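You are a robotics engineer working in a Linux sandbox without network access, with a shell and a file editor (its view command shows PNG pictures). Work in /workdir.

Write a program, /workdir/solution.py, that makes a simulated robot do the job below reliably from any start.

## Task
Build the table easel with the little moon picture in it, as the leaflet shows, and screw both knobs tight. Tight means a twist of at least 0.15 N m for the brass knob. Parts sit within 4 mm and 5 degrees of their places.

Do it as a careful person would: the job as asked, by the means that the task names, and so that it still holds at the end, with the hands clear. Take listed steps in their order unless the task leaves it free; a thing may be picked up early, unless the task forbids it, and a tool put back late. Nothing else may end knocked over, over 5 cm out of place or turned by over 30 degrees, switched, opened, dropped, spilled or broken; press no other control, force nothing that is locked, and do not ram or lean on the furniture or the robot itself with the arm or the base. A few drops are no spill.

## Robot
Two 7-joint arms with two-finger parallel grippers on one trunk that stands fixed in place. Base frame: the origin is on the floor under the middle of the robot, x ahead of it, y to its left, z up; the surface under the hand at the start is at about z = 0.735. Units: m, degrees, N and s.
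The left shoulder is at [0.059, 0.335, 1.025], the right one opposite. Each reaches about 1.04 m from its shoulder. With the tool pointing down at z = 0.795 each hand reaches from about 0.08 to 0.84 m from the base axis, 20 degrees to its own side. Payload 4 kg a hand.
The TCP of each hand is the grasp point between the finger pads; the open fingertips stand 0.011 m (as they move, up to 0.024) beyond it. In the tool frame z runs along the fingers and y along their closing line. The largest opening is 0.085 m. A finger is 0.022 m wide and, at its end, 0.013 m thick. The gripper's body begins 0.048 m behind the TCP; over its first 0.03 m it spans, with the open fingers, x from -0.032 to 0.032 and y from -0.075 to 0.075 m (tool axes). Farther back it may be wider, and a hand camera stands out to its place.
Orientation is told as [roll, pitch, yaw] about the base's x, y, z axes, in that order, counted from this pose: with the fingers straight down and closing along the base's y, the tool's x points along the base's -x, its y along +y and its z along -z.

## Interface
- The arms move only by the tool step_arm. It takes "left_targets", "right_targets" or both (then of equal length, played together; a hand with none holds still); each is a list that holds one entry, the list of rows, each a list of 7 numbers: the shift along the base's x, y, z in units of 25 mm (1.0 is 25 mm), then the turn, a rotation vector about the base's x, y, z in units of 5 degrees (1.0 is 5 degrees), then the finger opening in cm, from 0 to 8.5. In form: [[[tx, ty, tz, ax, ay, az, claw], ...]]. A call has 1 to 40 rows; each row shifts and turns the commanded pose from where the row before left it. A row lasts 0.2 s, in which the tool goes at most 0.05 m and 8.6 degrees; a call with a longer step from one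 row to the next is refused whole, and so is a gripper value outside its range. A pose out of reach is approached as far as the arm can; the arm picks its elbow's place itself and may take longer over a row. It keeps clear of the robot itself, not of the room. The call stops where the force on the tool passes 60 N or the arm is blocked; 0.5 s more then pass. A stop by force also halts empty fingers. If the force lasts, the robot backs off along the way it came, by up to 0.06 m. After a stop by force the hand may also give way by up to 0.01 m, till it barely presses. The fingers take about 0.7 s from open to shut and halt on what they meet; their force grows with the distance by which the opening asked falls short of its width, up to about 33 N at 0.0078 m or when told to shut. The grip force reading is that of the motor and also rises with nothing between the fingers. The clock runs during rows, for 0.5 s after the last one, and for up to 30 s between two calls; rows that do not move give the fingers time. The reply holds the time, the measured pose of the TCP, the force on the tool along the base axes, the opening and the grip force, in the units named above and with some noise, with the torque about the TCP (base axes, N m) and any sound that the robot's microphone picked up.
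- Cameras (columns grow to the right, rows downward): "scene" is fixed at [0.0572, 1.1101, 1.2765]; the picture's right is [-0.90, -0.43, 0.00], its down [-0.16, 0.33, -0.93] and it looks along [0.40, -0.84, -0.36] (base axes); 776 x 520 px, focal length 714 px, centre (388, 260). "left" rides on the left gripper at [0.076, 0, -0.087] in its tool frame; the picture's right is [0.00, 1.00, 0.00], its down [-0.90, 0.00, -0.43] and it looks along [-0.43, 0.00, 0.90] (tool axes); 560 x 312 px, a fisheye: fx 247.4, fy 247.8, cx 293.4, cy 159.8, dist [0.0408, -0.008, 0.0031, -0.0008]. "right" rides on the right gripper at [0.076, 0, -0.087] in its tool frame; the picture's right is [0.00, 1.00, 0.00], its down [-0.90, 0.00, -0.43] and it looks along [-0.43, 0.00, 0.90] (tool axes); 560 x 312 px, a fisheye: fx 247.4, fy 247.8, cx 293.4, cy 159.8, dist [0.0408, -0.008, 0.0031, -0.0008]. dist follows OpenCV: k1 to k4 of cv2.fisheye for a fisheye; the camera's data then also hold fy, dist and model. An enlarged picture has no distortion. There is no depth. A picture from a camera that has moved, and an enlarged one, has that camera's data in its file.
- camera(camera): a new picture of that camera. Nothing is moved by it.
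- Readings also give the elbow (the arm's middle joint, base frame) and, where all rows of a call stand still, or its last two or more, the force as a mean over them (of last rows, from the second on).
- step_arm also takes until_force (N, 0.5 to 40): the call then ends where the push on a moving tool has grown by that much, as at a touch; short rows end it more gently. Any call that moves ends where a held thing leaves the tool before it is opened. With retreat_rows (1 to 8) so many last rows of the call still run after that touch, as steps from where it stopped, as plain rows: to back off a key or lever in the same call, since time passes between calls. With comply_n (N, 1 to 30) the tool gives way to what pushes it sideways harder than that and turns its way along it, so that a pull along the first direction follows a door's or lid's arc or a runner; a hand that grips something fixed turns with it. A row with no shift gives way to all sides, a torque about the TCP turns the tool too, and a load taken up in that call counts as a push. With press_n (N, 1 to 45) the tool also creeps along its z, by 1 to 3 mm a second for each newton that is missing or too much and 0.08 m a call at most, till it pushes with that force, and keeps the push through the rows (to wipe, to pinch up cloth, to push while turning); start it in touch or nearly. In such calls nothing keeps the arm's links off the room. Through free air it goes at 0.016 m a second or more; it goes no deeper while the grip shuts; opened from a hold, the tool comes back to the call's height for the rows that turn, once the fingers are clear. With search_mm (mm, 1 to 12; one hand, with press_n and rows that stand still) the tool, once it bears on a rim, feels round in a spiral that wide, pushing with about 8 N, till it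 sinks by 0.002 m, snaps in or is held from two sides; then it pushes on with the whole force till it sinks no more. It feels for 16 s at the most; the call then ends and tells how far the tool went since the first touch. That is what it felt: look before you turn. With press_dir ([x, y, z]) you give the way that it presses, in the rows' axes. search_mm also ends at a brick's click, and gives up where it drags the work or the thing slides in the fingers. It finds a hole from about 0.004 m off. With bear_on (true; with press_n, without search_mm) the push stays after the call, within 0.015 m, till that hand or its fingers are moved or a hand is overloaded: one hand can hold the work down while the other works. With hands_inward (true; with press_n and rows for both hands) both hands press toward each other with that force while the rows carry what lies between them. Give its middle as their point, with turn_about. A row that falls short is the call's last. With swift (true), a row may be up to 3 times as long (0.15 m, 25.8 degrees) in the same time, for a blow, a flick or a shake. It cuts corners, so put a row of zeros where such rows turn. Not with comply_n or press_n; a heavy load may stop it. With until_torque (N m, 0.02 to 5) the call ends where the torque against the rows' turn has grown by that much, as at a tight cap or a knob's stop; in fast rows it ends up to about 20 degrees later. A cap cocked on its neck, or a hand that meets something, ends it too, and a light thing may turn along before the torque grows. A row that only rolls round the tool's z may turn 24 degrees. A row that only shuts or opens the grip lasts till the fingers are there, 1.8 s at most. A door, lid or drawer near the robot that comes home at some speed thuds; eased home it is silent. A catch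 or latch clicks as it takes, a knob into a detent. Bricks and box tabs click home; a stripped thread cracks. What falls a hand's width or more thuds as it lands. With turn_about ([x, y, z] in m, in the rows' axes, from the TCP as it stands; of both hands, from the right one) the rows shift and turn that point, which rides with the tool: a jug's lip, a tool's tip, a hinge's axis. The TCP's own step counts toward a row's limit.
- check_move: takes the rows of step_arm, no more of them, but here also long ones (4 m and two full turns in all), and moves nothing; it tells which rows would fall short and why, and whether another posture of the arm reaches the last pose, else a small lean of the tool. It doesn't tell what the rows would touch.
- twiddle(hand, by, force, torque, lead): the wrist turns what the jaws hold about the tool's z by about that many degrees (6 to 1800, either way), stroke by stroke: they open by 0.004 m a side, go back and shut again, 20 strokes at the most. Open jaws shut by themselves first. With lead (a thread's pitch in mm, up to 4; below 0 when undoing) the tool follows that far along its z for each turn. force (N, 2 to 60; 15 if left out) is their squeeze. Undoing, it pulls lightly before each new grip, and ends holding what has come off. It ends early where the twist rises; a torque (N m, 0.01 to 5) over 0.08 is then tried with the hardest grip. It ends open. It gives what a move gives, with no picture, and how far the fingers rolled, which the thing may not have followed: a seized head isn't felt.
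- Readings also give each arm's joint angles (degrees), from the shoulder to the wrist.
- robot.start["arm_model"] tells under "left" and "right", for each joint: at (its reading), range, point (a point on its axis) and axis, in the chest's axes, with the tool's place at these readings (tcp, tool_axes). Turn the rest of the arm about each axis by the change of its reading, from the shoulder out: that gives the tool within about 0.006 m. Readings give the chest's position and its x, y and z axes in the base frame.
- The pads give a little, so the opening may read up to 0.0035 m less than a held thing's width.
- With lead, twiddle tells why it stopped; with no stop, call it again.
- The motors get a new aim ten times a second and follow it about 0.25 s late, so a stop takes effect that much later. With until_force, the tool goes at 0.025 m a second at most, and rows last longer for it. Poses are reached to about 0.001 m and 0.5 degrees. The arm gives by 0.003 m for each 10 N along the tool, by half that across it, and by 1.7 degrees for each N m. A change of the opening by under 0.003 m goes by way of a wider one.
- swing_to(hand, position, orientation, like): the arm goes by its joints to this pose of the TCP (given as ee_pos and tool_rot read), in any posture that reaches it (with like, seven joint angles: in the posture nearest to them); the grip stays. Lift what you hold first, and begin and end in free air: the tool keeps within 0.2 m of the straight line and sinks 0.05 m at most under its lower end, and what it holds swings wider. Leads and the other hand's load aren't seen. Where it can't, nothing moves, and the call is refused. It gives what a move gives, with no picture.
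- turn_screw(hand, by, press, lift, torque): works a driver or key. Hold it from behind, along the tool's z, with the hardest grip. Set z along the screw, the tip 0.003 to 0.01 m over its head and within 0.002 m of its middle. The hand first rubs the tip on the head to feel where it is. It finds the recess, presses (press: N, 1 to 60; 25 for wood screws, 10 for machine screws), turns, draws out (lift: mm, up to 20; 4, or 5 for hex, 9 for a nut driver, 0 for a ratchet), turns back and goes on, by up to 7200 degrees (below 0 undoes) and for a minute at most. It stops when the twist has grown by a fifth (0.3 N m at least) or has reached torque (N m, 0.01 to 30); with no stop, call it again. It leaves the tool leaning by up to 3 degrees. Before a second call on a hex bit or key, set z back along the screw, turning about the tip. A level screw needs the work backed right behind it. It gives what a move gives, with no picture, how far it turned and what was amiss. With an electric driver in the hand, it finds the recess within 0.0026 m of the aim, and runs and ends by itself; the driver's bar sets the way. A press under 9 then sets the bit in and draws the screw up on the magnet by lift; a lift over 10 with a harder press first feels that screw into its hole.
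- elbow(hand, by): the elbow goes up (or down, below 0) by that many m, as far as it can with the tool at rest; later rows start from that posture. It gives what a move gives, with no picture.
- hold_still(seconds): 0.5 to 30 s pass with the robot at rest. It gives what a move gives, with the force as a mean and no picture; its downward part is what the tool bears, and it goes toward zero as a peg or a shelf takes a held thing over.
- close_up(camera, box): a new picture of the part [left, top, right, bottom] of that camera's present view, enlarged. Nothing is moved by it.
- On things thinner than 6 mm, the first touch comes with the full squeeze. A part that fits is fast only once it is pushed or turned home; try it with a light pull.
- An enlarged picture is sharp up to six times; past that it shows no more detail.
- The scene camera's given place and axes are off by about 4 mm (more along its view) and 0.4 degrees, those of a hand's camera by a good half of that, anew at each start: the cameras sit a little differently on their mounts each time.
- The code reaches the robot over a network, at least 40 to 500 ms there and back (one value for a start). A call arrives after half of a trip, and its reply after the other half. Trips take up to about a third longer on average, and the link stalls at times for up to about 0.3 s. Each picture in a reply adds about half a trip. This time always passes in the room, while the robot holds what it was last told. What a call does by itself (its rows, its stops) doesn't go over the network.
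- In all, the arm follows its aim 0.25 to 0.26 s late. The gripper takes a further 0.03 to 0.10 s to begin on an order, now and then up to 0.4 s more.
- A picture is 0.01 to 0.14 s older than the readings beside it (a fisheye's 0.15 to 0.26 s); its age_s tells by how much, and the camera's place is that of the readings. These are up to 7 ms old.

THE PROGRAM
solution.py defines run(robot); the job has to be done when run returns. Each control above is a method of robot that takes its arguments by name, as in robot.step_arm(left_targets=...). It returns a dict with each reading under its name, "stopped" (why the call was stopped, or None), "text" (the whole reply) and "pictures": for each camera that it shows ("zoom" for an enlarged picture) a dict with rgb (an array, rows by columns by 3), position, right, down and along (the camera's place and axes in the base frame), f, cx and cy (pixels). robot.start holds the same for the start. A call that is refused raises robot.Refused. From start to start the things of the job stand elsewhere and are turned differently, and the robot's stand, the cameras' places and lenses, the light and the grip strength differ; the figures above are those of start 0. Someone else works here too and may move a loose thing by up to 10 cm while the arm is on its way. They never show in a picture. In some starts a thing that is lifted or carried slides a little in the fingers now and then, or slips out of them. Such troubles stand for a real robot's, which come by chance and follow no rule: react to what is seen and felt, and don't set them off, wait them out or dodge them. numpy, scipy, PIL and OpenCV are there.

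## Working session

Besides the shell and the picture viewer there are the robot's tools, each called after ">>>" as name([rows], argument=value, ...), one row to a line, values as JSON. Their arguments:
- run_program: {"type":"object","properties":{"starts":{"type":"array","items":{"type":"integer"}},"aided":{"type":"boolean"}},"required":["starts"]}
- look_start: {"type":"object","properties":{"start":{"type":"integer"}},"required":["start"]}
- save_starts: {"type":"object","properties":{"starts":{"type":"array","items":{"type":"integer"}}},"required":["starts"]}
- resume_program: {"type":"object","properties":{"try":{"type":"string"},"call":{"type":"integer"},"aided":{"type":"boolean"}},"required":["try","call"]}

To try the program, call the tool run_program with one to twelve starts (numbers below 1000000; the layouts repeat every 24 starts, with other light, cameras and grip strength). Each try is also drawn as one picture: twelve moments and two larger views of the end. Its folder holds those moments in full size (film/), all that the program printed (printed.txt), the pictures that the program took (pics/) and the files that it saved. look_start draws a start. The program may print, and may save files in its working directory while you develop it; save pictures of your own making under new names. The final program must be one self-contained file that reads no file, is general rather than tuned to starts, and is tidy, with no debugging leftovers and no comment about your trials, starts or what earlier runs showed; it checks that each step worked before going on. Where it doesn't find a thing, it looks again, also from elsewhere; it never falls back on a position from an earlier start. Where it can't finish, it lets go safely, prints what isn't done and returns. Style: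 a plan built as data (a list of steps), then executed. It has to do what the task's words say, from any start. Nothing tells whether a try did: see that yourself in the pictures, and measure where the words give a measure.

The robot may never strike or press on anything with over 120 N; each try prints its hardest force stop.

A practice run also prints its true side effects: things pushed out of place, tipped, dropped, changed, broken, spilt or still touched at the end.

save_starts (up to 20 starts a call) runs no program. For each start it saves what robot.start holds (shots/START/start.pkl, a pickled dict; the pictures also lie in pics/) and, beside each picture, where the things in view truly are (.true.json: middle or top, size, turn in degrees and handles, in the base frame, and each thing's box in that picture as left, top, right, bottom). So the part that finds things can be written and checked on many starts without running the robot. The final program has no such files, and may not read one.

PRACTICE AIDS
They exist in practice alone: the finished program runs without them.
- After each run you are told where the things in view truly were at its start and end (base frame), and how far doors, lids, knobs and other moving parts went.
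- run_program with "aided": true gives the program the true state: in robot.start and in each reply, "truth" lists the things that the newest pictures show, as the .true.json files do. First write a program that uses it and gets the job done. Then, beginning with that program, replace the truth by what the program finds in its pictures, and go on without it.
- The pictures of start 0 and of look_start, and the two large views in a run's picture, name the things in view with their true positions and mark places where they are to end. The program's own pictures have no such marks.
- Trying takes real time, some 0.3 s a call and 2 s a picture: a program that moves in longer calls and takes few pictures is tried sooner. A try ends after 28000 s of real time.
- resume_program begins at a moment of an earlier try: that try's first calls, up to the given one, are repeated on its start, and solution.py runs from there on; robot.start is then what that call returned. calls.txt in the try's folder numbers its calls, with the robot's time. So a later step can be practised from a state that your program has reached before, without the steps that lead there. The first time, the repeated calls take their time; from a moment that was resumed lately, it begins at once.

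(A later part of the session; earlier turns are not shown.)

```bash
cd /workdir; cat src/25_vision.py src/30_arms.py
```

```text
# ---------------------------------------------------------------- vision

ENOUGH_EDGES = 0.55
DARK, GLARE = 25, 245
ON_TABLE = (20, 20, 0.05, 0.02, 0.02, 15)
NUDGED = (2, 2, 0.05, 0.02, 0.02, 1.5)
ANYHOW = (20, 20, 6, 6, 6, 15)
COARSE = (12, 8, 5, 3, 2, 1)
MEDIUM = (5, 3, 2, 1)
FINE = (3, 2, 1.2, 0.8)
MOUNT_SPREAD = np.r_[1.7 * MM, 1.7 * MM, 3 * MM, np.radians((0.2, 0.2, 0.2))]


def twist_pose(twist):
    return frame(twist[:3], rodrigues(twist[3:]))


class View:
    """An enlarged picture. `mount` is its camera's error (shift, turn), shared by all its pictures."""

    def __init__(self, picture, mount, blockers):
        axes = np.array([picture['right'], picture['down'], picture['along']]).T
        self.given = frame(picture['position'], Rotation.from_matrix(axes).as_matrix())
        self.mount, self.blockers = mount, blockers
        self.focal, self.centre = picture['f'], np.array([picture['cx'], picture['cy']]) - 0.5
        self.image = cv2.GaussianBlur(picture['rgb'].astype(np.float32), (0, 0), 0.7)
        pixels = self.image[::8, ::8].reshape(-1, 3)
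        colourfulness = np.ptp(pixels, axis=1) / (pixels.max(1) + 1)
        dull = (colourfulness <= np.percentile(colourfulness, 50)) & (pixels.max(1) < GLARE)
        self.grey = np.median(pixels[dull], axis=0) + 1 if dull.any() else np.full(3, 200.0)

    @property
    def pose(self):
        return self.given @ twist_pose(self.mount)

    def project(self, points):
        local = apply(inverse(self.pose), points)
        return self.focal * local[..., :2] / np.maximum(local[..., 2:], 1e-4) + self.centre

    def pixels_per_mm(self, point):
        return self.focal * MM / max(apply(inverse(self.pose), point)[2], 0.08)

    def shows(self, points, blockers):
        pixels = self.project(points)
        shown = ((pixels > 5) & (pixels < np.array(self.image.shape[1::-1]) - 6)).all(1)
        shown[shown] = ~(self.blockers + blockers).hide(points[shown], self.pose[:3, 3])
        return shown

    def sample(self, pixels):
        """The colours at a two-dimensional array of pixel places."""
        return cv2.remap(self.image, pixels.astype(np.float32), None, cv2.INTER_LINEAR,
                         borderMode=cv2.BORDER_REPLICATE)

    def tint(self, pixels):
        """Hue, saturation and brightness, relative to the grey of the picture; glare counts as very bright."""
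        colours = self.sample(pixels)
        colours = colours / self.grey * (1 + (colours.max(2, keepdims=True) > GLARE))
        return cv2.split(cv2.cvtColor(colours.astype(np.float32), cv2.COLOR_RGB2HSV))

    def edges_near(self, pixels, along, window):
        """How far across its direction each edge really is, and how plainly it shows (0 to 1)."""
        steps = np.arange(-window - 2, window + 2.1, 0.5)
        across = pixels[:, None] + (along[:, ::-1] * (-1, 1))[:, None] * steps[:, None]
        profile = sum(self.sample(across + k * along[:, None]) for k in (-1.5, 0, 1.5)) / 3
        slope = np.linalg.norm(profile[:, 2:] - profile[:, :-2], axis=2) / (profile[:, 1:-1].mean(2) + DARK)
        before, here, after = slope[:, :-2], slope[:, 1:-1], slope[:, 2:]
        merit = np.sqrt(here) * np.exp(-(steps[2:-2] / window) ** 2) * ((here >= before) & (here > after))
        best = np.arange(len(pixels)), merit.argmax(1)
        finer = (before - after)[best] / ((before + after - 2 * here)[best] - 1e-9) / 4
        plainness = ((here[best] - 0.025) / 0.075).clip(0, 1) * (merit[best] > 0)
        return steps[2:-2][best[1]] + finer.clip(-1, 1), plainness


def match(shape, pose, view, blockers, window):
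    """The edges of a thing in one view: points, directions in the picture, misses and weights."""
    points, tangents = shape.outline(apply(inverse(pose), view.pose[:3, 3]))
    points, tangents = apply(pose, points), tangents @ pose[:3, :3].T
    shown = view.shows(points, blockers)
    points, pixels = points[shown], view.project(points[shown])
    along = unit(view.project(points + 1e-4 * tangents[shown]) - pixels)
    misses, weights = view.edges_near(pixels, along, window) if len(points) else (np.zeros(0),) * 2
    return points, along, misses, weights


def fit(shape, pose, views, blockers, spread=ON_TABLE, pivot=None, windows=COARSE, calibrate=False):
    """Move a pose till the thing's edges lie on those in the views.

    spread (mm and degrees, in the pivot's axes) tells how far it may be off, windows (mm) how far
    to look for an edge in each round. With calibrate, the cameras' mounts are fitted too.
    """
    pivot = frame(apply(pose, shape.middle)) if pivot is None else pivot
    local, twist = inverse(pivot) @ pose, np.zeros(6)
    mounts = list({id(view.mount): view.mount for view in views}.values()) if calibrate else []
    spread = np.r_[np.multiply(spread[:3], MM), np.radians(spread[3:]), np.tile(MOUNT_SPREAD, len(mounts))]
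    for window in windows:
        found = []
        for view in views:
            width = max(2.0, window * view.pixels_per_mm(apply(pose, shape.middle)))
            points, along, miss, weight = match(shape, pose, view, blockers, width)
            camera = view.pose
            seen, across = apply(inverse(camera), points), along[:, ::-1] * (-1, 1)
            rate = view.focal / seen[:, 2:] * np.c_[across, -(across * seen[:, :2]).sum(1) / seen[:, 2]]
            push = rate @ camera[:3, :3].T @ pivot[:3, :3]
            columns = [push, np.cross(apply(inverse(pivot), points), push)]
            columns += [-np.c_[rate, np.cross(seen, rate)] * (view.mount is mount) for mount in mounts]
            found.append((np.hstack(columns), miss, weight, np.full(len(miss), width)))
        rows, misses, weights, widths = map(np.concatenate, zip(*found))
        step, state = np.zeros(len(spread)), np.concatenate([twist, *mounts])
        for scale in (1.0, 0.5, 0.3, 0.2):
            trust = weights / (1 + ((misses - rows @ step) / np.maximum(widths * scale, 0.5)) ** 2)
            step = np.linalg.solve((rows.T * trust) @ rows + np.diag(spread ** -2.0),
                                   (rows.T * trust) @ misses - state / spread ** 2)
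        for k, unknown in enumerate([twist, *mounts]):
            unknown += step[6 * k:6 * k + 6]
        pose = pivot @ twist_pose(twist) @ local
    return pose


def support(shape, pose, views, blockers, tolerance=0.6):
    """How well the views bear out a pose: the weight of the evidence, and the share of edges found."""
    hits, coloured = [], [0.5]
    for view in views:
        width = max(1.2, tolerance * view.pixels_per_mm(apply(pose, shape.middle)))
        points, _, misses, weights = match(shape, pose, view, blockers, 2 * width)
        if len(points):
            washed_out = (weights < 0.3) & (view.sample(view.project(points)[None])[0, :, 1] > GLARE)
            hits.extend((weights * np.exp(-(misses / width) ** 2 / 2))[~washed_out])
        core = apply(pose, shape.core)
        core = core[view.shows(core, blockers)]
        if shape.colour and len(core):
            coloured.extend(shape.colour(*view.tint(view.project(core)[None]))[0])
    found = sum(hits) * min(1.0, 2 * np.mean(coloured))
    return found - 0.45 * len(hits), found / max(len(hits), 25)


def best_fit(shape, guesses, views, blockers, tolerance=0.6, allowed=lambda pose: True, enough=ENOUGH_EDGES, **options):
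    """Of several guesses, the fitted pose that the views bear out best, or None; in a near tie, the first."""
    poses = list(filter(allowed, (fit(shape, guess, views, blockers, **options) for guess in filter(allowed, guesses))))
    rated = [(*support(shape, pose, views, blockers, tolerance), k) for k, pose in enumerate(poses)]
    borne_out = [(evidence + 2 * (k == 0), k) for evidence, share, k in rated if share > enough]
    return poses[max(borne_out)[1]] if borne_out else None


def overhang(pose, view):
    """How far along its x a picture really is from a pose, going by where its white top ends under the camera."""
    side, beyond = np.sign(apply(inverse(pose), view.pose[:3, 3])[0]), np.arange(-15, 15, 0.25)
    lines = apply(pose, np.array([[(side * (75 + x), y, 110) for x in beyond] for y in (-2, 0, 2)]) * MM)
    light = view.sample(view.project(lines)).mean((0, 2))
    dim = light < 0.9 * np.median(light[:16])
    return side * beyond[dim.argmax()] * MM if dim.any() else 0.0


def table_grid(area, cell, height):
    x, y = np.meshgrid(np.arange(*area[0], cell), np.arange(*area[1], cell))
    return np.dstack([x, y, np.full_like(x, TABLE_Z + height)])


def shown_on_grid(view, grid, blockers, every=4):
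    coarse = grid[every // 2::every, every // 2::every]
    shown = view.shows(coarse.reshape(-1, 3), blockers).reshape(coarse.shape[:2])
    return cv2.resize(shown.astype(np.float32), grid.shape[1::-1])


def peaks(score, count, apart):
    score = score.copy()
    for _ in range(count):
        _, best, _, (column, row) = cv2.minMaxLoc(score)
        if best > 0.15:
            yield best, (row, column)
        cv2.circle(score, (column, row), apart, 0, -1)


def edge_maps(views, blockers, grid):
    """For each of eight directions, how plainly the views show an edge at the points of a level grid."""
    maps, seen = np.zeros((8, *grid.shape[:2]), np.float32), 0
    for view in views:
        flat, shown = np.log(view.sample(view.project(grid)) + 60), shown_on_grid(view, grid, blockers)
        gx, gy = cv2.Sobel(flat, -1, 1, 0), cv2.Sobel(flat, -1, 0, 1)
        slopes = [np.linalg.norm(gx * np.sin(a) - gy * np.cos(a), axis=2) for a in np.arange(8) * np.pi / 8]
        for k in range(8):
            plain = ((slopes[k] - slopes[k - 4] - 0.15) / 0.6).clip(0, 1).astype(np.float32)
            maps[k] += shown * cv2.GaussianBlur(cv2.dilate(plain, None), (0, 0), 0.8)
        seen = seen + shown
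    return maps / np.maximum(seen, 1)


def top_rim(shape, rest):
    """Points and directions of the edges round the top of a thing at rest."""
    points = apply(rest, shape.edges[:, 0])
    tangents, one, other = (shape.edges[:, k] @ rest[:3, :3].T for k in (1, 2, 3))
    level = tangents.any(1) & (np.abs(tangents[:, 2]) < 0.3) & (np.maximum(one[:, 2], other[:, 2]) > 0.7)
    rim = level & (points[:, 2] > points[level, 2].max() - 0.007)
    return points[rim], tangents[rim]


def guess_by_outline(shape, stances, views, blockers, area, cell=0.0025, layer=0.005):
    """Scored poses at which the rim of the thing's top lies on edges in the views.

    A stance is a rest, the slope at which the thing leans, and its height over the table.
    """
    spots, pad, yaws = table_grid(area, cell, 0), int(0.1 / cell), np.arange(0, 360, 5)
    rows, columns = spots.shape[:2]

    @functools.lru_cache(None)
    def maps(level):
        return np.pad(edge_maps(views, blockers, spots + level * layer * Z), ((0, 0), (pad, pad), (pad, pad)))

    for rest, slope, height in stances:
        points, tangents = top_rim(shape, rest)
        middle = (points.max(0) + points.min(0)) / 2
        lean = shift(z=height + middle[2] + np.ptp(points[:, 0]) / 2 * np.sin(np.radians(slope))) @ spin(Y, slope)
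        rim, scores = apply(lean, points - middle), []
        for yaw in yaws:
            cells = np.round(apply(spin(Z, yaw), rim) / (cell, cell, layer)).astype(int) + (pad, pad, 0)
            ways = np.round((heading(tangents.T) + yaw) / 22.5).astype(int) % 8
            scores.append(sum(maps(level)[way, j:j + rows, i:i + columns] for (i, j, level), way in zip(cells, ways)))
        for (score, at), flip in itertools.product(peaks(np.max(scores, axis=0) / len(rim), 5, int(0.015 / cell)), (0, 180)):
            yaw = yaws[np.argmax([found[at] for found in scores])]
            yield score, on_table(*spots[at][:2], yaw) @ lean @ spin(Z, flip) @ shift(*-middle) @ rest


def guess_by_colour(shape, stances, views, blockers, area, cell=0.0025):
    """Scored poses at which a small round thing lies on a spot of its colour."""
    for rest, _, height in stances:
        middle = apply(rest, shape.middle)
        grid = table_grid(area, cell, height + middle[2])
        shown = [shown_on_grid(view, grid, blockers) for view in views]
        spots = sum(s * shape.colour(*view.tint(view.project(grid))) for s, view in zip(shown, views))
        spots = spots / np.maximum(sum(shown), 1)
        spots = cv2.GaussianBlur(spots, (0, 0), 0.006 / cell) - cv2.GaussianBlur(spots, (0, 0), 0.02 / cell)
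        for score, at in peaks(spots, 4, int(0.02 / cell)):
            for turn in range(0, 360, 120 if abs(rest[2, 2]) > 0.5 else 45):
                yield score, on_table(*grid[at][:2], turn) @ shift(2 * MM, 0, height) @ shift(*-middle[:2]) @ rest


def guess(shape, stances, views, blockers, area):
    """Poses at which a thing may lie in an area of the table, the likeliest first."""
    scored = (guess_by_colour if shape is KNOB else guess_by_outline)(shape, stances, views, blockers, area)
    return [pose for _, pose in sorted(scored, key=lambda option: -option[0])]


def has_room(shape, pose, blockers):
    return shape.boxes.at(pose).gap(blockers) > -6 * MM


def search(shape, views, blockers, area, tolerance=0.6):
    """The pose of a thing that rests somewhere on the table in its usual way, or None."""
    top, where = shape.top
    guesses = [pose @ inverse(where) for pose in guess(top, [(shape.rest @ where, 0, 0)], views, blockers, area)]
    return best_fit(shape, guesses, views, blockers, tolerance, lambda pose: has_room(shape, pose, blockers),
                    windows=MEDIUM if shape is KNOB else COARSE)


def clutter(views, known, area, cell=0.005, coarse=4):
    """Columns that hold all the colourful things on the table which are not among the known ones."""
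    grid = table_grid(area, cell, 0)
    heights, verdicts = np.zeros(grid.shape[:2], np.float32), []
    for view in views:
        hue, saturation, brightness = view.tint(view.project(grid))
        colourful = (saturation > 0.25) & (brightness > 0.5) & ((hue < 185) | (hue > 260))
        colourful = cv2.dilate(cv2.erode(colourful.astype(np.float32), np.ones((2, 2))), None)
        verdicts.append((2 * colourful - 1) * (shown_on_grid(view, grid, known.grown(0.008), 1) > 0.5))
    standing = np.ones(grid.shape[:2], bool)
    for height in np.arange(0.01, 0.14, 0.01):
        votes = []
        for view, verdict in zip(views, verdicts):
            eye = view.pose[:3, 3]
            behind = eye + (grid - eye) * (eye[2] - TABLE_Z) / (eye[2] - TABLE_Z - height)
            places = (behind - grid[0, 0])[..., :2] / cell
            votes.append(cv2.remap(verdict, places.astype(np.float32), None, cv2.INTER_NEAREST))
        filled = (np.min(votes, axis=0) >= 0) & (np.sum(votes, axis=0) >= 2)
        heights[filled & standing] = height + 0.01
        standing &= cv2.dilate(filled.astype(np.uint8), np.ones((5, 5))) > 0
    tops = cv2.dilate(heights, np.ones((coarse, coarse)), anchor=(0, 0))[::coarse, ::coarse]
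    middles = grid[::coarse, ::coarse][tops > 0] + (coarse - 1) * cell / 2 * (X + Y)
    return Boxes([frame(middle) for middle in middles],
                 [(coarse * cell / 2, coarse * cell / 2, top) for top in tops[tops > 0]])


# ---------------------------------------------------------------- arms

DOWN = frame(axes=np.diag([-1.0, 1.0, -1.0]))
HAND_CAMERA = frame((0.076, 0, -0.087), np.array([Y, unit(np.array([-0.9026, 0, -0.4306])),
                                                  unit(np.array([-0.4306, 0, 0.9026]))]).T)
SIGHT_LINE = 11.5
OPEN = 0.085
WRIST_BACK = 0.31
UPPER_ARM, FOREARM = 0.421, 0.314
ARM_REACH = 0.727
MOST_DROOP, LEAST_DROOP = 28, 15
GIVE = np.array([0.15, 0.15, 0.3]) * MM
EASY_JOINTS = np.array([(-100, 100), (-35, 90), (-100, 100), (4, 136), (-145, 145), (18, 114), (-168, 168)])
EASY_POSTURE = np.array([0.0, 5.0, 5.0, 100.0, -10.0, 55.0, 10.0])
HAND_BODY = Boxes.spans((-31, 31, -42, 42, -100, -47), (-20, 20, -74, 74, -96, -31),
                        (-37, 37, -37, 37, -240, -100), (-44, 44, -44, 44, -355, -240),
                        (-53, -28, -15, 15, -121, -82), (30, 78, -48, 48, -169, -139))
CAMERA_BODY = Boxes.spans((62, 101, -15, 15, -116, -81), (30, 70, -8, 8, -126, -100))


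def fingertip(width):
    """How far the fingertips stand beyond the TCP at this opening."""
    return np.interp(width, (0, 0.014, 0.028, 0.043, 0.06, 0.075, 0.085),
                     (0.024, 0.0239, 0.0231, 0.0215, 0.0185, 0.0145, 0.011))


def finger_boxes(width):
    half, tip = width / 2 / MM, fingertip(width) / MM
    return Boxes.join(Boxes.spans((-11, 11, side * half, side * (half + 13), tip - 39, tip),
                                  (-14, 14, side * (half + 1), side * (half + 31), tip - 54, tip - 39),
                                  (-19, 19, side * min(half, 20), side * (half + 14), -60, tip - 50))
                      for side in (-1, 1))


def hand_boxes(width):
    return (HAND_BODY + CAMERA_BODY).grown(2 * MM) + finger_boxes(width)


def viewpoint(target, away, azimuth, lean, yaw):
    """The tool's pose at which its camera looks at a point, leaning from straight down toward an azimuth."""
    sight = spin(Z, azimuth) @ spin(Y, -lean) @ spin(Z, yaw - azimuth)
    axes = (sight @ spin(Y, SIGHT_LINE) @ DOWN)[:3, :3]
    return frame(target + away * sight[:3, 2] - axes @ HAND_CAMERA[:3, 3], axes)


def swing_twist(pose):
    """Split a tool's orientation into its lean from straight down and its turn about itself."""
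    axis = cross(-Z, pose[:3, 2])
    swing = unit(axis) * np.arctan2(np.linalg.norm(axis), -pose[2, 2])
    return swing, heading(-rodrigues(-swing) @ pose[:3, 0])


def glide(start, end, long_way=False, step=0.04, angle=8.0):
    """The poses, one row apart, of a straight move; the hand may turn the long way round."""
    (swing0, twist0), (swing1, twist1) = swing_twist(start), swing_twist(end)
    twist = wrap(twist1 - twist0)
    if long_way:
        twist -= np.copysign(360.0, twist)

    def pose_at(t):
        axes = rodrigues(swing0 + t * (swing1 - swing0)) @ (spin(Z, twist0 + t * twist) @ DOWN)[:3, :3]
        return frame(start[:3, 3] + t * (end[:3, 3] - start[:3, 3]), axes)

    rate = max(angle_between(pose_at(t), pose_at(t + 0.02)) for t in (0.0, 0.49, 0.98)) / 0.02
    count = int(np.ceil(max(distance(start, end) / step, rate / angle, 1)))
    return [pose_at(k / count) for k in range(1, count + 1)]


class Arm:
    """One arm: its readings, and a model that tells how it will follow a path."""

    def __init__(self, name, start):
        self.name = name
        self.side = 1 if name == 'left' else -1
        model = start['arm_model'][name]
        chest = frame(start['chest position'], np.array(start['chest axes']).T)
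        self.zero = np.array(model['at'])
        self.limits = np.array(model['range']) + (2, -2)
        self.points = apply(chest, model['point'])
        self.axes = unit(np.array(model['axis']) @ chest[:3, :3].T)
        self.tool = chest @ frame(model['tcp'], Rotation.from_matrix(np.array(model['tool_axes']).T).as_matrix())
        self.screws = np.zeros((7, 4, 4))
        self.screws[:, :3, :3] = cross(np.eye(3), self.axes[:, None])
        self.screws[:, :3, 3] = cross(self.points, self.axes)
        self.shoulder = self.points[1]
        self.claw, self.mount, self.park, self.posture, self.stance = OPEN, np.zeros(6), None, EASY_POSTURE, 0.0
        self.read(start)
        self.aim, self.samples = self.pose, 1

    def read(self, reply):
        axes = Rotation.from_euler('xyz', reply[f'{self.name}_tool_rot'], degrees=True).as_matrix()
        self.pose = frame(reply[f'{self.name}_ee_pos'], axes) @ DOWN
        self.joints = np.array(reply[f'{self.name}_joint angles'], float)
        self.width = reply[f'{self.name}_gripper_width']
        self.force = np.array(reply[f'{self.name}_ft_force'], float)
        self.torque = np.array(reply[f'{self.name}_wrist_torque'], float)

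    @property
    def wrist(self):
        """The angle of the last joint, counted about the tool's z."""
        return self.joints[6] * np.sign(self.axes[6] @ self.tool[:3, 2])

    def arrived(self, aim):
        """Keep track of the commanded pose, around which the tool comes to rest a little at random."""
        load = self.force @ self.pose[:3, :3] * (np.linalg.norm(self.force) > 2.5)
        unloaded = self.pose @ shift(*-GIVE * load)
        if aim is None or distance(aim, unloaded) > 3 * MM or angle_between(aim, unloaded) > 1.5:
            self.aim, self.samples = unloaded, 1
        else:
            self.samples = min(self.samples + 1, 4)
            turn = rotation_vector(unloaded @ inverse(aim)) * (angle_between(aim, self.aim) > 0.01)
            self.aim = frame(aim[:3, 3] + (unloaded - aim)[:3, 3] / self.samples,
                             rodrigues(turn / self.samples) @ aim[:3, :3])

    def forward(self, joints):
        """The tool's pose, and each joint's axis and place."""
        angles = np.radians(joints - self.zero)[:, None, None]
        turns = np.eye(4) + np.sin(angles) * self.screws + (1 - np.cos(angles)) * (self.screws @ self.screws)
        chain = np.array(list(itertools.accumulate(turns, np.matmul)))
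        axes, points = ((chain[:, :3, :3] @ part[..., None])[..., 0] for part in (self.axes, self.points))
        return chain[-1] @ self.tool, axes, points + chain[:, :3, 3]

    def step(self, joints, goal, spare=0.0):
        """The least change of the joints that takes the tool to a pose nearby, plus a swing of the elbow."""
        for share in (0.5, 1.0, 1.0):
            pose, axes, points = self.forward(joints)
            error = np.r_[goal[:3, 3] - pose[:3, 3], cv2.Rodrigues(goal[:3, :3] @ pose[:3, :3].T)[0].ravel()]
            jacobian = np.hstack([cross(axes, pose[:3, 3] - points), axes]).T
            joints = joints + spare + np.degrees(np.linalg.solve(jacobian @ jacobian.T + 1e-4 * np.eye(6),
                                                                 error * share) @ jacobian)
            spare = 0.0
        return joints

    def droop(self, joints):
        """How far the elbow is turned from its highest place about the line from shoulder to wrist."""
        points = self.forward(joints)[2]
        along, elbow = unit(points[5] - self.shoulder), points[3] - self.shoulder
        level = unit(cross(along, Z))
        return heading((elbow @ cross(level, along), elbow @ level))

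    def has_sunk(self, joints):
        """Whether the elbow is to be raised; it is not while the arm works in a stance with a low elbow."""
        return not self.stance and abs(self.droop(joints)) > MOST_DROOP

    def lifted(self, joints):
        """The joint angles after the elbow has been raised with the tool at rest."""
        goal = self.forward(joints)[0]
        for _ in range(20):
            _, axes, points = self.forward(joints)
            spare = 8 * np.linalg.svd(np.hstack([cross(axes, goal[:3, 3] - points), axes]).T)[2][-1]
            joints = self.step(joints, goal, min(spare, -spare, key=lambda way: abs(self.droop(joints + way))))
            if abs(self.droop(joints)) < LEAST_DROOP:
                break
        return joints

    def follow(self, joints, path, limits=EASY_JOINTS):
        """The joint angles along a path, or None where the arm would not get through it within the limits."""
        track = []
        for goal in path:
            before, joints = joints, self.step(joints, goal)
            if self.slack(goal) < 0 or np.abs(joints - before).max() > 35:
                return None
            if self.has_sunk(joints):
                joints = self.lifted(joints)
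            if ((joints < np.minimum(limits[:, 0], before)) | (joints > np.maximum(limits[:, 1], before))).any():
                return None
            track.append(joints)
        return track

    def bends(self, pose):
        """The sizes of the last four joint angles at a pose within reach, in the arm's present stance."""
        tool = pose[:3, 2]
        reach = pose[:3, 3] - WRIST_BACK * tool - self.shoulder
        length = np.linalg.norm(reach)
        level = rodrigues(np.radians(self.stance) * reach / length) @ unit(cross(Z, reach))
        at_elbow = np.arccos(np.clip((length ** 2 - UPPER_ARM ** 2 - FOREARM ** 2) / (2 * UPPER_ARM * FOREARM), -1, 1))
        at_wrist = np.arctan2(UPPER_ARM * np.sin(at_elbow), FOREARM + UPPER_ARM * np.cos(at_elbow))
        forearm = rodrigues(level * at_wrist) @ reach / length
        hinge = unit(cross(forearm, tool))
        return np.abs([np.degrees(at_elbow), heading((hinge @ level, -tool @ level)),
                       np.degrees(np.arccos(np.clip(forearm @ tool, -1, 1))),
                       heading((-hinge @ pose[:3, 1], -hinge @ pose[:3, 0]))])

    def strain(self, pose):
        """A cost for poses near the ends of the joints' ranges or of the reach; infinite beyond them."""
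        slack = self.slack(pose)
        if slack < 0.004:
            return np.inf
        bends = self.bends(pose)
        spare = np.minimum(bends - EASY_JOINTS[3:, 0], EASY_JOINTS[3:, 1] - bends)
        if spare.min() < 2:
            return np.inf
        return 0.004 / (slack + 0.01) + (1.5 / (spare[1:] + 3)).sum() + 0.15 * (1 + pose[2, 2])

    def slack(self, pose):
        """How much farther from the shoulder the wrist could go than it is at this pose."""
        return ARM_REACH - np.linalg.norm(pose[:3, 3] - WRIST_BACK * pose[:3, 2] - self.shoulder)

    def within_reach(self, pose):
        """The pose, drawn toward the shoulder if it is out of reach."""
        inward = unit((self.shoulder - pose[:3, 3] + WRIST_BACK * pose[:3, 2]) * (1, 1, 0))
        return shift(*inward * 1.5 * max(0.0, 0.01 - self.slack(pose))) @ pose

    def link_boxes(self, joints):
        points = self.forward(joints)[2]
        poses, halves = [], []
        for a, b in ((points[1], points[3]), (points[3], points[5])):
            along = unit(b - a)
            across = unit(cross(along, Z + 0.01 * X))
            poses.append(frame((a + b) / 2, np.array([across, cross(along, across), along]).T))
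            halves.append((0.046, 0.046, np.linalg.norm(b - a) / 2 + 0.04))
        return Boxes(poses, halves)

    def boxes(self):
        return hand_boxes(self.width).at(self.pose) + self.link_boxes(self.joints)

    def rows(self, path):
        """The rows of step_arm that lead from the commanded pose along a path."""
        rows = []
        for before, after in zip([self.aim, *path], path):
            move = (after[:3, 3] - before[:3, 3]) / 0.025
            turn = np.degrees(rotation_vector(after @ inverse(before))) / 5
            rows.append([float(v) for v in (*move, *turn, self.claw * 100)])
        return rows
```

```bash
cd /workdir; cat src/40_workplace.py
```

```text
# ---------------------------------------------------------------- the workplace

WIDE = [143, 0, 443, 200]
MARGIN = 0.012


class Part:
    """A part of the job. Its pose is kept relative to what carries it: a hand, a part, or nothing."""

    def __init__(self, shape, pose, carrier=None):
        self.shape, self.place, self.origin, self.lost, self.tight = shape, None, None, False, False
        self.put(pose, carrier)

    def put(self, pose, carrier):
        self.carrier, self.local = carrier, inverse(carrier.pose) @ pose if carrier else pose

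    @property
    def pose(self):
        return self.carrier.pose @ self.local if self.carrier else self.local

    @pose.setter
    def pose(self, pose):
        self.put(pose, self.carrier)

    @property
    def middle(self):
        return apply(self.pose, self.shape.middle)

    def boxes(self):
        return self.shape.boxes.at(self.pose)

    @contextmanager
    def supposed_at(self, pose):
        """Plan as if the part were at another pose."""
        real, self.pose = self.pose, pose
        try:
            yield
        finally:
            self.pose = real

    def rides(self, thing):
        return thing in (self, self.carrier) or (isinstance(self.carrier, Part) and self.carrier.rides(thing))


class Workplace:
    """The robot, and what it knows of the table and the parts."""

    def __init__(self, robot):
        self.robot = robot
        self.arms = [Arm(name, robot.start) for name in ('left', 'right')]
        self.parts, self.views, self.gripped, self.holder_home = [], [], {}, None
        self.edge, self.leaflet, self.room = None, Boxes(), Boxes.spans((130, 1000, -900, 900, 0, 900))

    # What is where.

    def all(self, shape):
        return [part for part in self.parts if part.shape is shape]

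    def one(self, shape):
        return self.all(shape)[0]

    def loose(self):
        """The parts that lie about on the table and could be set aside."""
        return [part for part in self.parts if part.carrier is None and part.shape not in (BASE, PICTURE)]

    @contextmanager
    def without(self, parts):
        """Plan as if these parts were not there."""
        everything = self.parts
        self.parts = [part for part in everything if not any(map(part.rides, parts))]
        try:
            yield
        finally:
            self.parts = everything

    def held(self, arm):
        return next((part for part in self.parts if part.carrier is arm), None)

    def arm_at(self, y):
        return self.arms[0 if y >= 0 else 1]

    def other(self, arm):
        return self.arms[arm is self.arms[0]]

    def solids(self, *without):
        """The boxes of the parts, but for the given things and all that they carry."""
        return Boxes.join(part.boxes() for part in self.parts if not any(map(part.rides, without)))

    def load(self, thing):
        """The boxes of all the parts that move with a hand or a part, in its own frame."""
        return Boxes.join(part.boxes() for part in self.parts if part.rides(thing)).at(inverse(thing.pose))

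    def obstacles(self, arm, *without):
        return self.room + self.other(arm).boxes() + self.solids(arm, *without)

    def mounted(self, part):
        return [other for other in self.parts if other.carrier is part and other.place is not None]

    def whole(self, part):
        """A part as it shows: with all that is mounted on it, or as thin as the fingers squeeze it."""
        if part.shape is PICTURE and part.carrier in self.arms:
            return picture_shape(part.carrier.width / MM, moon_radii=())
        riders = [(other.shape, other.local) for other in self.mounted(part)]
        return part.shape.carrying(riders) if riders else part.shape

    def screens(self, part):
        """What may hide a part from a camera."""
        return Boxes.join(other.shape.inner.at(other.pose) for other in self.parts
                          if other not in (part, *self.mounted(part)) and not other.lost) + self.leaflet

    @property
    def area(self):
        return (self.edge - 0.01, self.edge + 0.44), (-0.66, 0.66)

    # Moving.

    def order(self, mover, control, aim=None, **arguments):
        """Call a control that moves an arm, take in the readings and notice what has left the fingers."""
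        try:
            reply = getattr(self.robot, control)(**arguments)
        except self.robot.Refused as refusal:
            raise Trouble(f'the robot refused: {refusal}') from refusal
        for arm in self.arms:
            arm.read(reply)
        mover.arrived(None if reply['stopped'] else aim)
        for arm, width in list(self.gripped.items()):
            if arm.width < max(width - 3.5 * MM, width / 2) or 'left the tool' in (reply['stopped'] or ''):
                part = self.let_go(arm)
                part.pose, part.lost = part.origin[0], True
                self.set_claw(arm, min(OPEN, width + 0.008))
                raise Trouble(f'the {part.shape.name} slipped out of the fingers')
        return reply

    def let_go(self, arm, carrier=None):
        part = self.held(arm)
        part.put(part.pose, carrier)
        self.gripped.pop(arm, None)
        return part

    def drive(self, arm, path, rest=1, **options):
        """Follow a path; returns why the arm was stopped, if it was."""
        path = path + path[-1:] * rest
        for leg in (path[k:k + 40] for k in range(0, len(path), 40)):
            aim = None if {'press_n', 'comply_n'} & set(options) else leg[-1]
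            reply = self.order(arm, 'step_arm', aim, **{f'{arm.name}_targets': [arm.rows(leg)]}, **options)
            if reply['stopped']:
                return reply['stopped']
        return None

    def set_claw(self, arm, opening):
        if abs(opening - arm.claw) > 3 * MM:
            arm.claw = opening
            self.drive(arm, [arm.aim], rest=0)

    def settle(self, arm, goal, pace=0.015):
        """Go straight to a pose nearby, and again if the tool has come to rest too far from it."""
        for _ in range(4):
            if self.drive(arm, glide(arm.aim, goal, step=pace, angle=4)):
                raise Trouble(f'the {arm.name} arm was stopped')
            if distance(arm.pose, goal) < 1.2 * MM and angle_between(arm.pose, goal) < 0.45:
                break

    def feel(self, arm, goal, force, pace=0.005, **options):
        """Shift toward a pose, without turning, till the push grows by `force`; returns the way that is left."""
        start, end = arm.aim[:3, 3], goal[:3, 3]
        path = np.linspace(start, end, 2 + int(np.linalg.norm(end - start) / pace))[1:]
        stopped = self.drive(arm, [frame(point, arm.aim[:3, :3]) for point in path], rest=0, until_force=force, **options)
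        return (end - arm.pose[:3, 3]) @ unit(end - start) if stopped else 0.0

    def go(self, arm, goal):
        """Go to a pose by a clear way."""
        found = self.way(arm, goal)
        if found is None:
            raise Trouble(f'the {arm.name} arm has no clear way')
        self.travel(arm, found[0])

    def way(self, arm, goal):
        moving, obstacles = hand_boxes(arm.width) + self.load(arm), self.obstacles(arm)
        return route(arm, arm.aim, arm.joints, goal, moving, obstacles) or detour(arm, goal, moving, obstacles)

    def travel(self, arm, path):
        """Follow a free path, raising the elbow wherever it has sunk."""
        while path:
            track = itertools.accumulate(path, arm.step, initial=arm.joints)
            count = next((k for k, joints in enumerate(track) if k and arm.has_sunk(joints)), None)
            leg, path = path[:count], path[count or len(path):]
            if self.drive(arm, leg) or distance(arm.pose, leg[-1]) > 0.012:
                raise Trouble(f'the {arm.name} arm did not get through')
            if count:
                self.order(arm, 'elbow', arm.aim, hand=arm.name, by=0.4)

    def rise(self, arm, height):
        """Draw a hand straight up to a height, gently, whatever the posture of its arm."""
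        if height > arm.pose[2, 3]:
            self.feel(arm, arm.within_reach(shift(z=height - arm.pose[2, 3]) @ arm.pose), 8)
        if arm.pose[2, 3] < height - 0.04:
            raise Trouble(f'the {arm.name} arm cannot get clear')

    def park(self, arm):
        """Bring an empty hand to its place over the table, in the arm's usual posture."""
        def parked():
            return distance(arm.pose, arm.park) < 0.01 and angle_between(arm.pose, arm.park) < 3

        if not parked():
            found = self.way(arm, arm.park)
            if found:
                self.travel(arm, found[0])
            else:
                self.rise(arm, arm.park[2, 3] + 0.04)
        self.set_claw(arm, OPEN)
        arm.stance = 0.0
        if not parked() or np.abs(arm.joints - arm.posture).max() > 30:
            turn = Rotation.from_matrix((arm.park @ DOWN)[:3, :3]).as_euler('xyz', degrees=True)
            self.order(arm, 'swing_to', hand=arm.name, position=arm.park[:3, 3].tolist(), orientation=turn.tolist(),
                       like=EASY_POSTURE.tolist())
            arm.posture = arm.joints

    def lower_elbow(self, arm):
        """Take the other stance, in which the wrist can reach poses that it cannot with the elbow high."""
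        self.order(arm, 'elbow', arm.aim, hand=arm.name, by=-0.07)
        arm.stance = arm.droop(arm.joints)

    # Seeing.

    def picture(self, arm, subjects=()):
        """An enlarged picture of these parts, or a wide one."""
        box = WIDE
        if subjects:
            lens = self.robot.start['pictures'][arm.name]
            rays = unit(apply(inverse(arm.pose @ HAND_CAMERA), self.corners(subjects)))
            pixels = lens['f'] * unit(rays[:, :2]) * np.arccos(rays[:, 2:]) + (lens['cx'], lens['cy'])
            middle = ((pixels.max(0) + pixels.min(0)) / 2).clip((190, 45), (400, 265))
            half = (np.ptp(pixels, axis=0) / 2).clip(45, 150)
            box = np.r_[middle - half, middle + half].clip(0, (560, 312, 560, 312)).astype(int).tolist()
        own, other = (HAND_BODY + finger_boxes(arm.width)).at(arm.pose), self.other(arm)
        blockers = own + (HAND_BODY + CAMERA_BODY + finger_boxes(other.width)).at(other.pose)
        zoom = self.robot.close_up(camera=arm.name, box=box)['pictures']['zoom']
        return View(zoom, arm.mount, blockers + other.link_boxes(other.joints))

    def corners(self, parts):
        return Boxes.join(self.whole(part).boxes.at(part.pose) for part in parts).grown(0.012).corners().reshape(-1, 3)

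    def aim(self, arm, subjects, away, leans, merit=lambda sight: 0.0, like=None, keep_off=Boxes(), aside=-0.1):
        """Bring a camera to where it sees the parts well, if there is such a place; `merit` rates a line of sight."""
        corners = self.corners(subjects)
        target, like = (corners.max(0) + corners.min(0)) / 2, arm.pose if like is None else like
        shapes = [(self.whole(part), part.pose, self.screens(part) + self.other(arm).boxes()) for part in subjects]
        obstacles, options = self.obstacles(arm) + keep_off, []
        for lean, azimuth in itertools.product(leans, range(0, 360, 20)):
            eye = (viewpoint(target, away, azimuth, lean, 0) @ HAND_CAMERA)[:3, 3]
            seen = [1 - screen.hide(apply(pose, shape.outline(apply(inverse(pose), eye))[0]), eye).mean()
                    for shape, pose, screen in shapes]
            worth = seen[0] + np.mean(seen) + merit(unit(target - eye))
            for yaw, more in itertools.product(range(0, 360, 30), (0, 0.07)):
                pose = viewpoint(target, away + more, azimuth, lean, yaw)
                if arm.side * (apply(pose, -WRIST_BACK * Z) - target)[1] > aside:
                    options.append((angle_between(pose, like) / 400 + arm.strain(pose) + 5 * more - worth, pose))
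        hand = hand_boxes(OPEN)
        clear = (pose for cost, pose in sorted(options, key=lambda option: option[0])
                 if cost < np.inf and hand.at(pose).gap(obstacles) > 0.025)
        found = first(route(arm, arm.aim, arm.joints, pose, hand, obstacles) for pose in itertools.islice(clear, 60))
        if found:
            self.set_claw(arm, OPEN)
            self.travel(arm, found[0])

    def refit(self, part, views, spread=ON_TABLE, pivot=None, nudges=(np.eye(4),), windows=COARSE):
        """Correct a part's pose from the views; returns the share of its edges found, 0 if it is not about there."""
        pivot = frame(part.middle) if pivot is None else pivot
        shape, screens, tolerance = self.whole(part), self.screens(part), 1.5 if self.mounted(part) else 0.8
        guesses = [pivot @ nudge @ inverse(pivot) @ part.pose for nudge in nudges]
        pose = best_fit(shape, guesses, views, screens, tolerance, spread=spread, pivot=pivot, windows=windows)
        if pose is None:
            return 0.0
        part.pose = pose
        return support(shape, pose, views, screens, tolerance)[1]


# ---------------------------------------------------------------- planning

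def rehearse(arm, joints, path, moving, obstacles, margin, limits=EASY_JOINTS):
    """The joint angles at the end of a path, or None if the arm would not get through it clear."""
    for pose in path:
        if moving.at(pose).gap(obstacles, 0.02) < (margin if distance(pose, path[0]) < 0.04 else max(margin, -MM)):
            return None
    track = arm.follow(joints, path, limits)
    if track is None or any(arm.link_boxes(step).gap(obstacles, 0.02) < 0.005 for step in track[::-2]):
        return None
    return track[-1]


def margin_between(start, goal, moving, obstacles):
    """The clearance to keep on the way: the usual one, unless one end of the way has less."""
    return min(MARGIN, *(moving.at(pose).gap(obstacles) - MM for pose in (start, goal)))


def route(arm, start, joints, goal, moving, obstacles):
    """A plain, clear path from one pose to another, with the joint angles at its end, or None."""
    def raised(pose, height):
        return arm.within_reach(shift(z=max(0.0, height - pose[2, 3])) @ pose)

    def upright(pose):
        return arm.within_reach(frame(pose[:3, 3], (spin(Z, swing_twist(pose)[1]) @ DOWN)[:3, :3]))

    if moving.at(goal).gap(obstacles) < 0 or arm.slack(goal) < 0:
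        return None
    margin, top = margin_between(start, goal, moving, obstacles), max(start[2, 3], goal[2, 3])
    ways = [[goal]] + [[raised(start, top + more), raised(goal, top + more), goal] for more in (0, 0.022, 0.06, 0.12)]
    for height in (max(top + 0.05, 0.95), 1.1):
        up, over = raised(start, height), raised(goal, height)
        ways.append([up, upright(up), upright(over), over, goal])
    for long_way, way in itertools.product((False, True), ways):
        path = []
        for a, b in zip([start, *way], way):
            if distance(a, b) > MM or angle_between(a, b) > 0.5 or b is goal:
                path += path[-1:] + glide(a, b, long_way and abs(wrap(swing_twist(a)[1] - swing_twist(b)[1])) > 1)
        end = rehearse(arm, joints, path, moving, obstacles, margin)
        if end is not None:
            return path, end
    return None


def detour(arm, goal, moving, obstacles, tries=500):
    """A clear path by way of random poses, using the joints' whole range; or None."""
    if moving.at(goal).gap(obstacles) < 0 or arm.slack(goal) < 0:
        return None
    dice, margin = np.random.default_rng(0), margin_between(arm.aim, goal, moving, obstacles)
    reached = [([arm.aim], arm.joints)]
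    for _ in range(tries):
        path, joints = reached[int(len(reached) * dice.random() ** 2)]
        swing, twist = swing_twist(path[-1])
        axes = rodrigues(swing * dice.random() ** 0.5) @ (spin(Z, twist + dice.normal(0, 50)) @ DOWN)[:3, :3]
        around = (path[-1] if dice.random() < 0.7 else goal)[:3, 3]
        leg = glide(path[-1], frame(around + dice.normal((0, 0.02 * arm.side, 0.06), 0.06), axes))
        joints = rehearse(arm, joints, leg, moving, obstacles, margin, arm.limits)
        if joints is not None:
            reached.append((path + leg + leg[-1:], joints))
            for long_way in (False, True):
                rest = glide(leg[-1], goal, long_way)
                end = rehearse(arm, joints, rest, moving, obstacles, margin, arm.limits)
                if end is not None:
                    return reached[-1][0][1:] + rest, end
    return None
```

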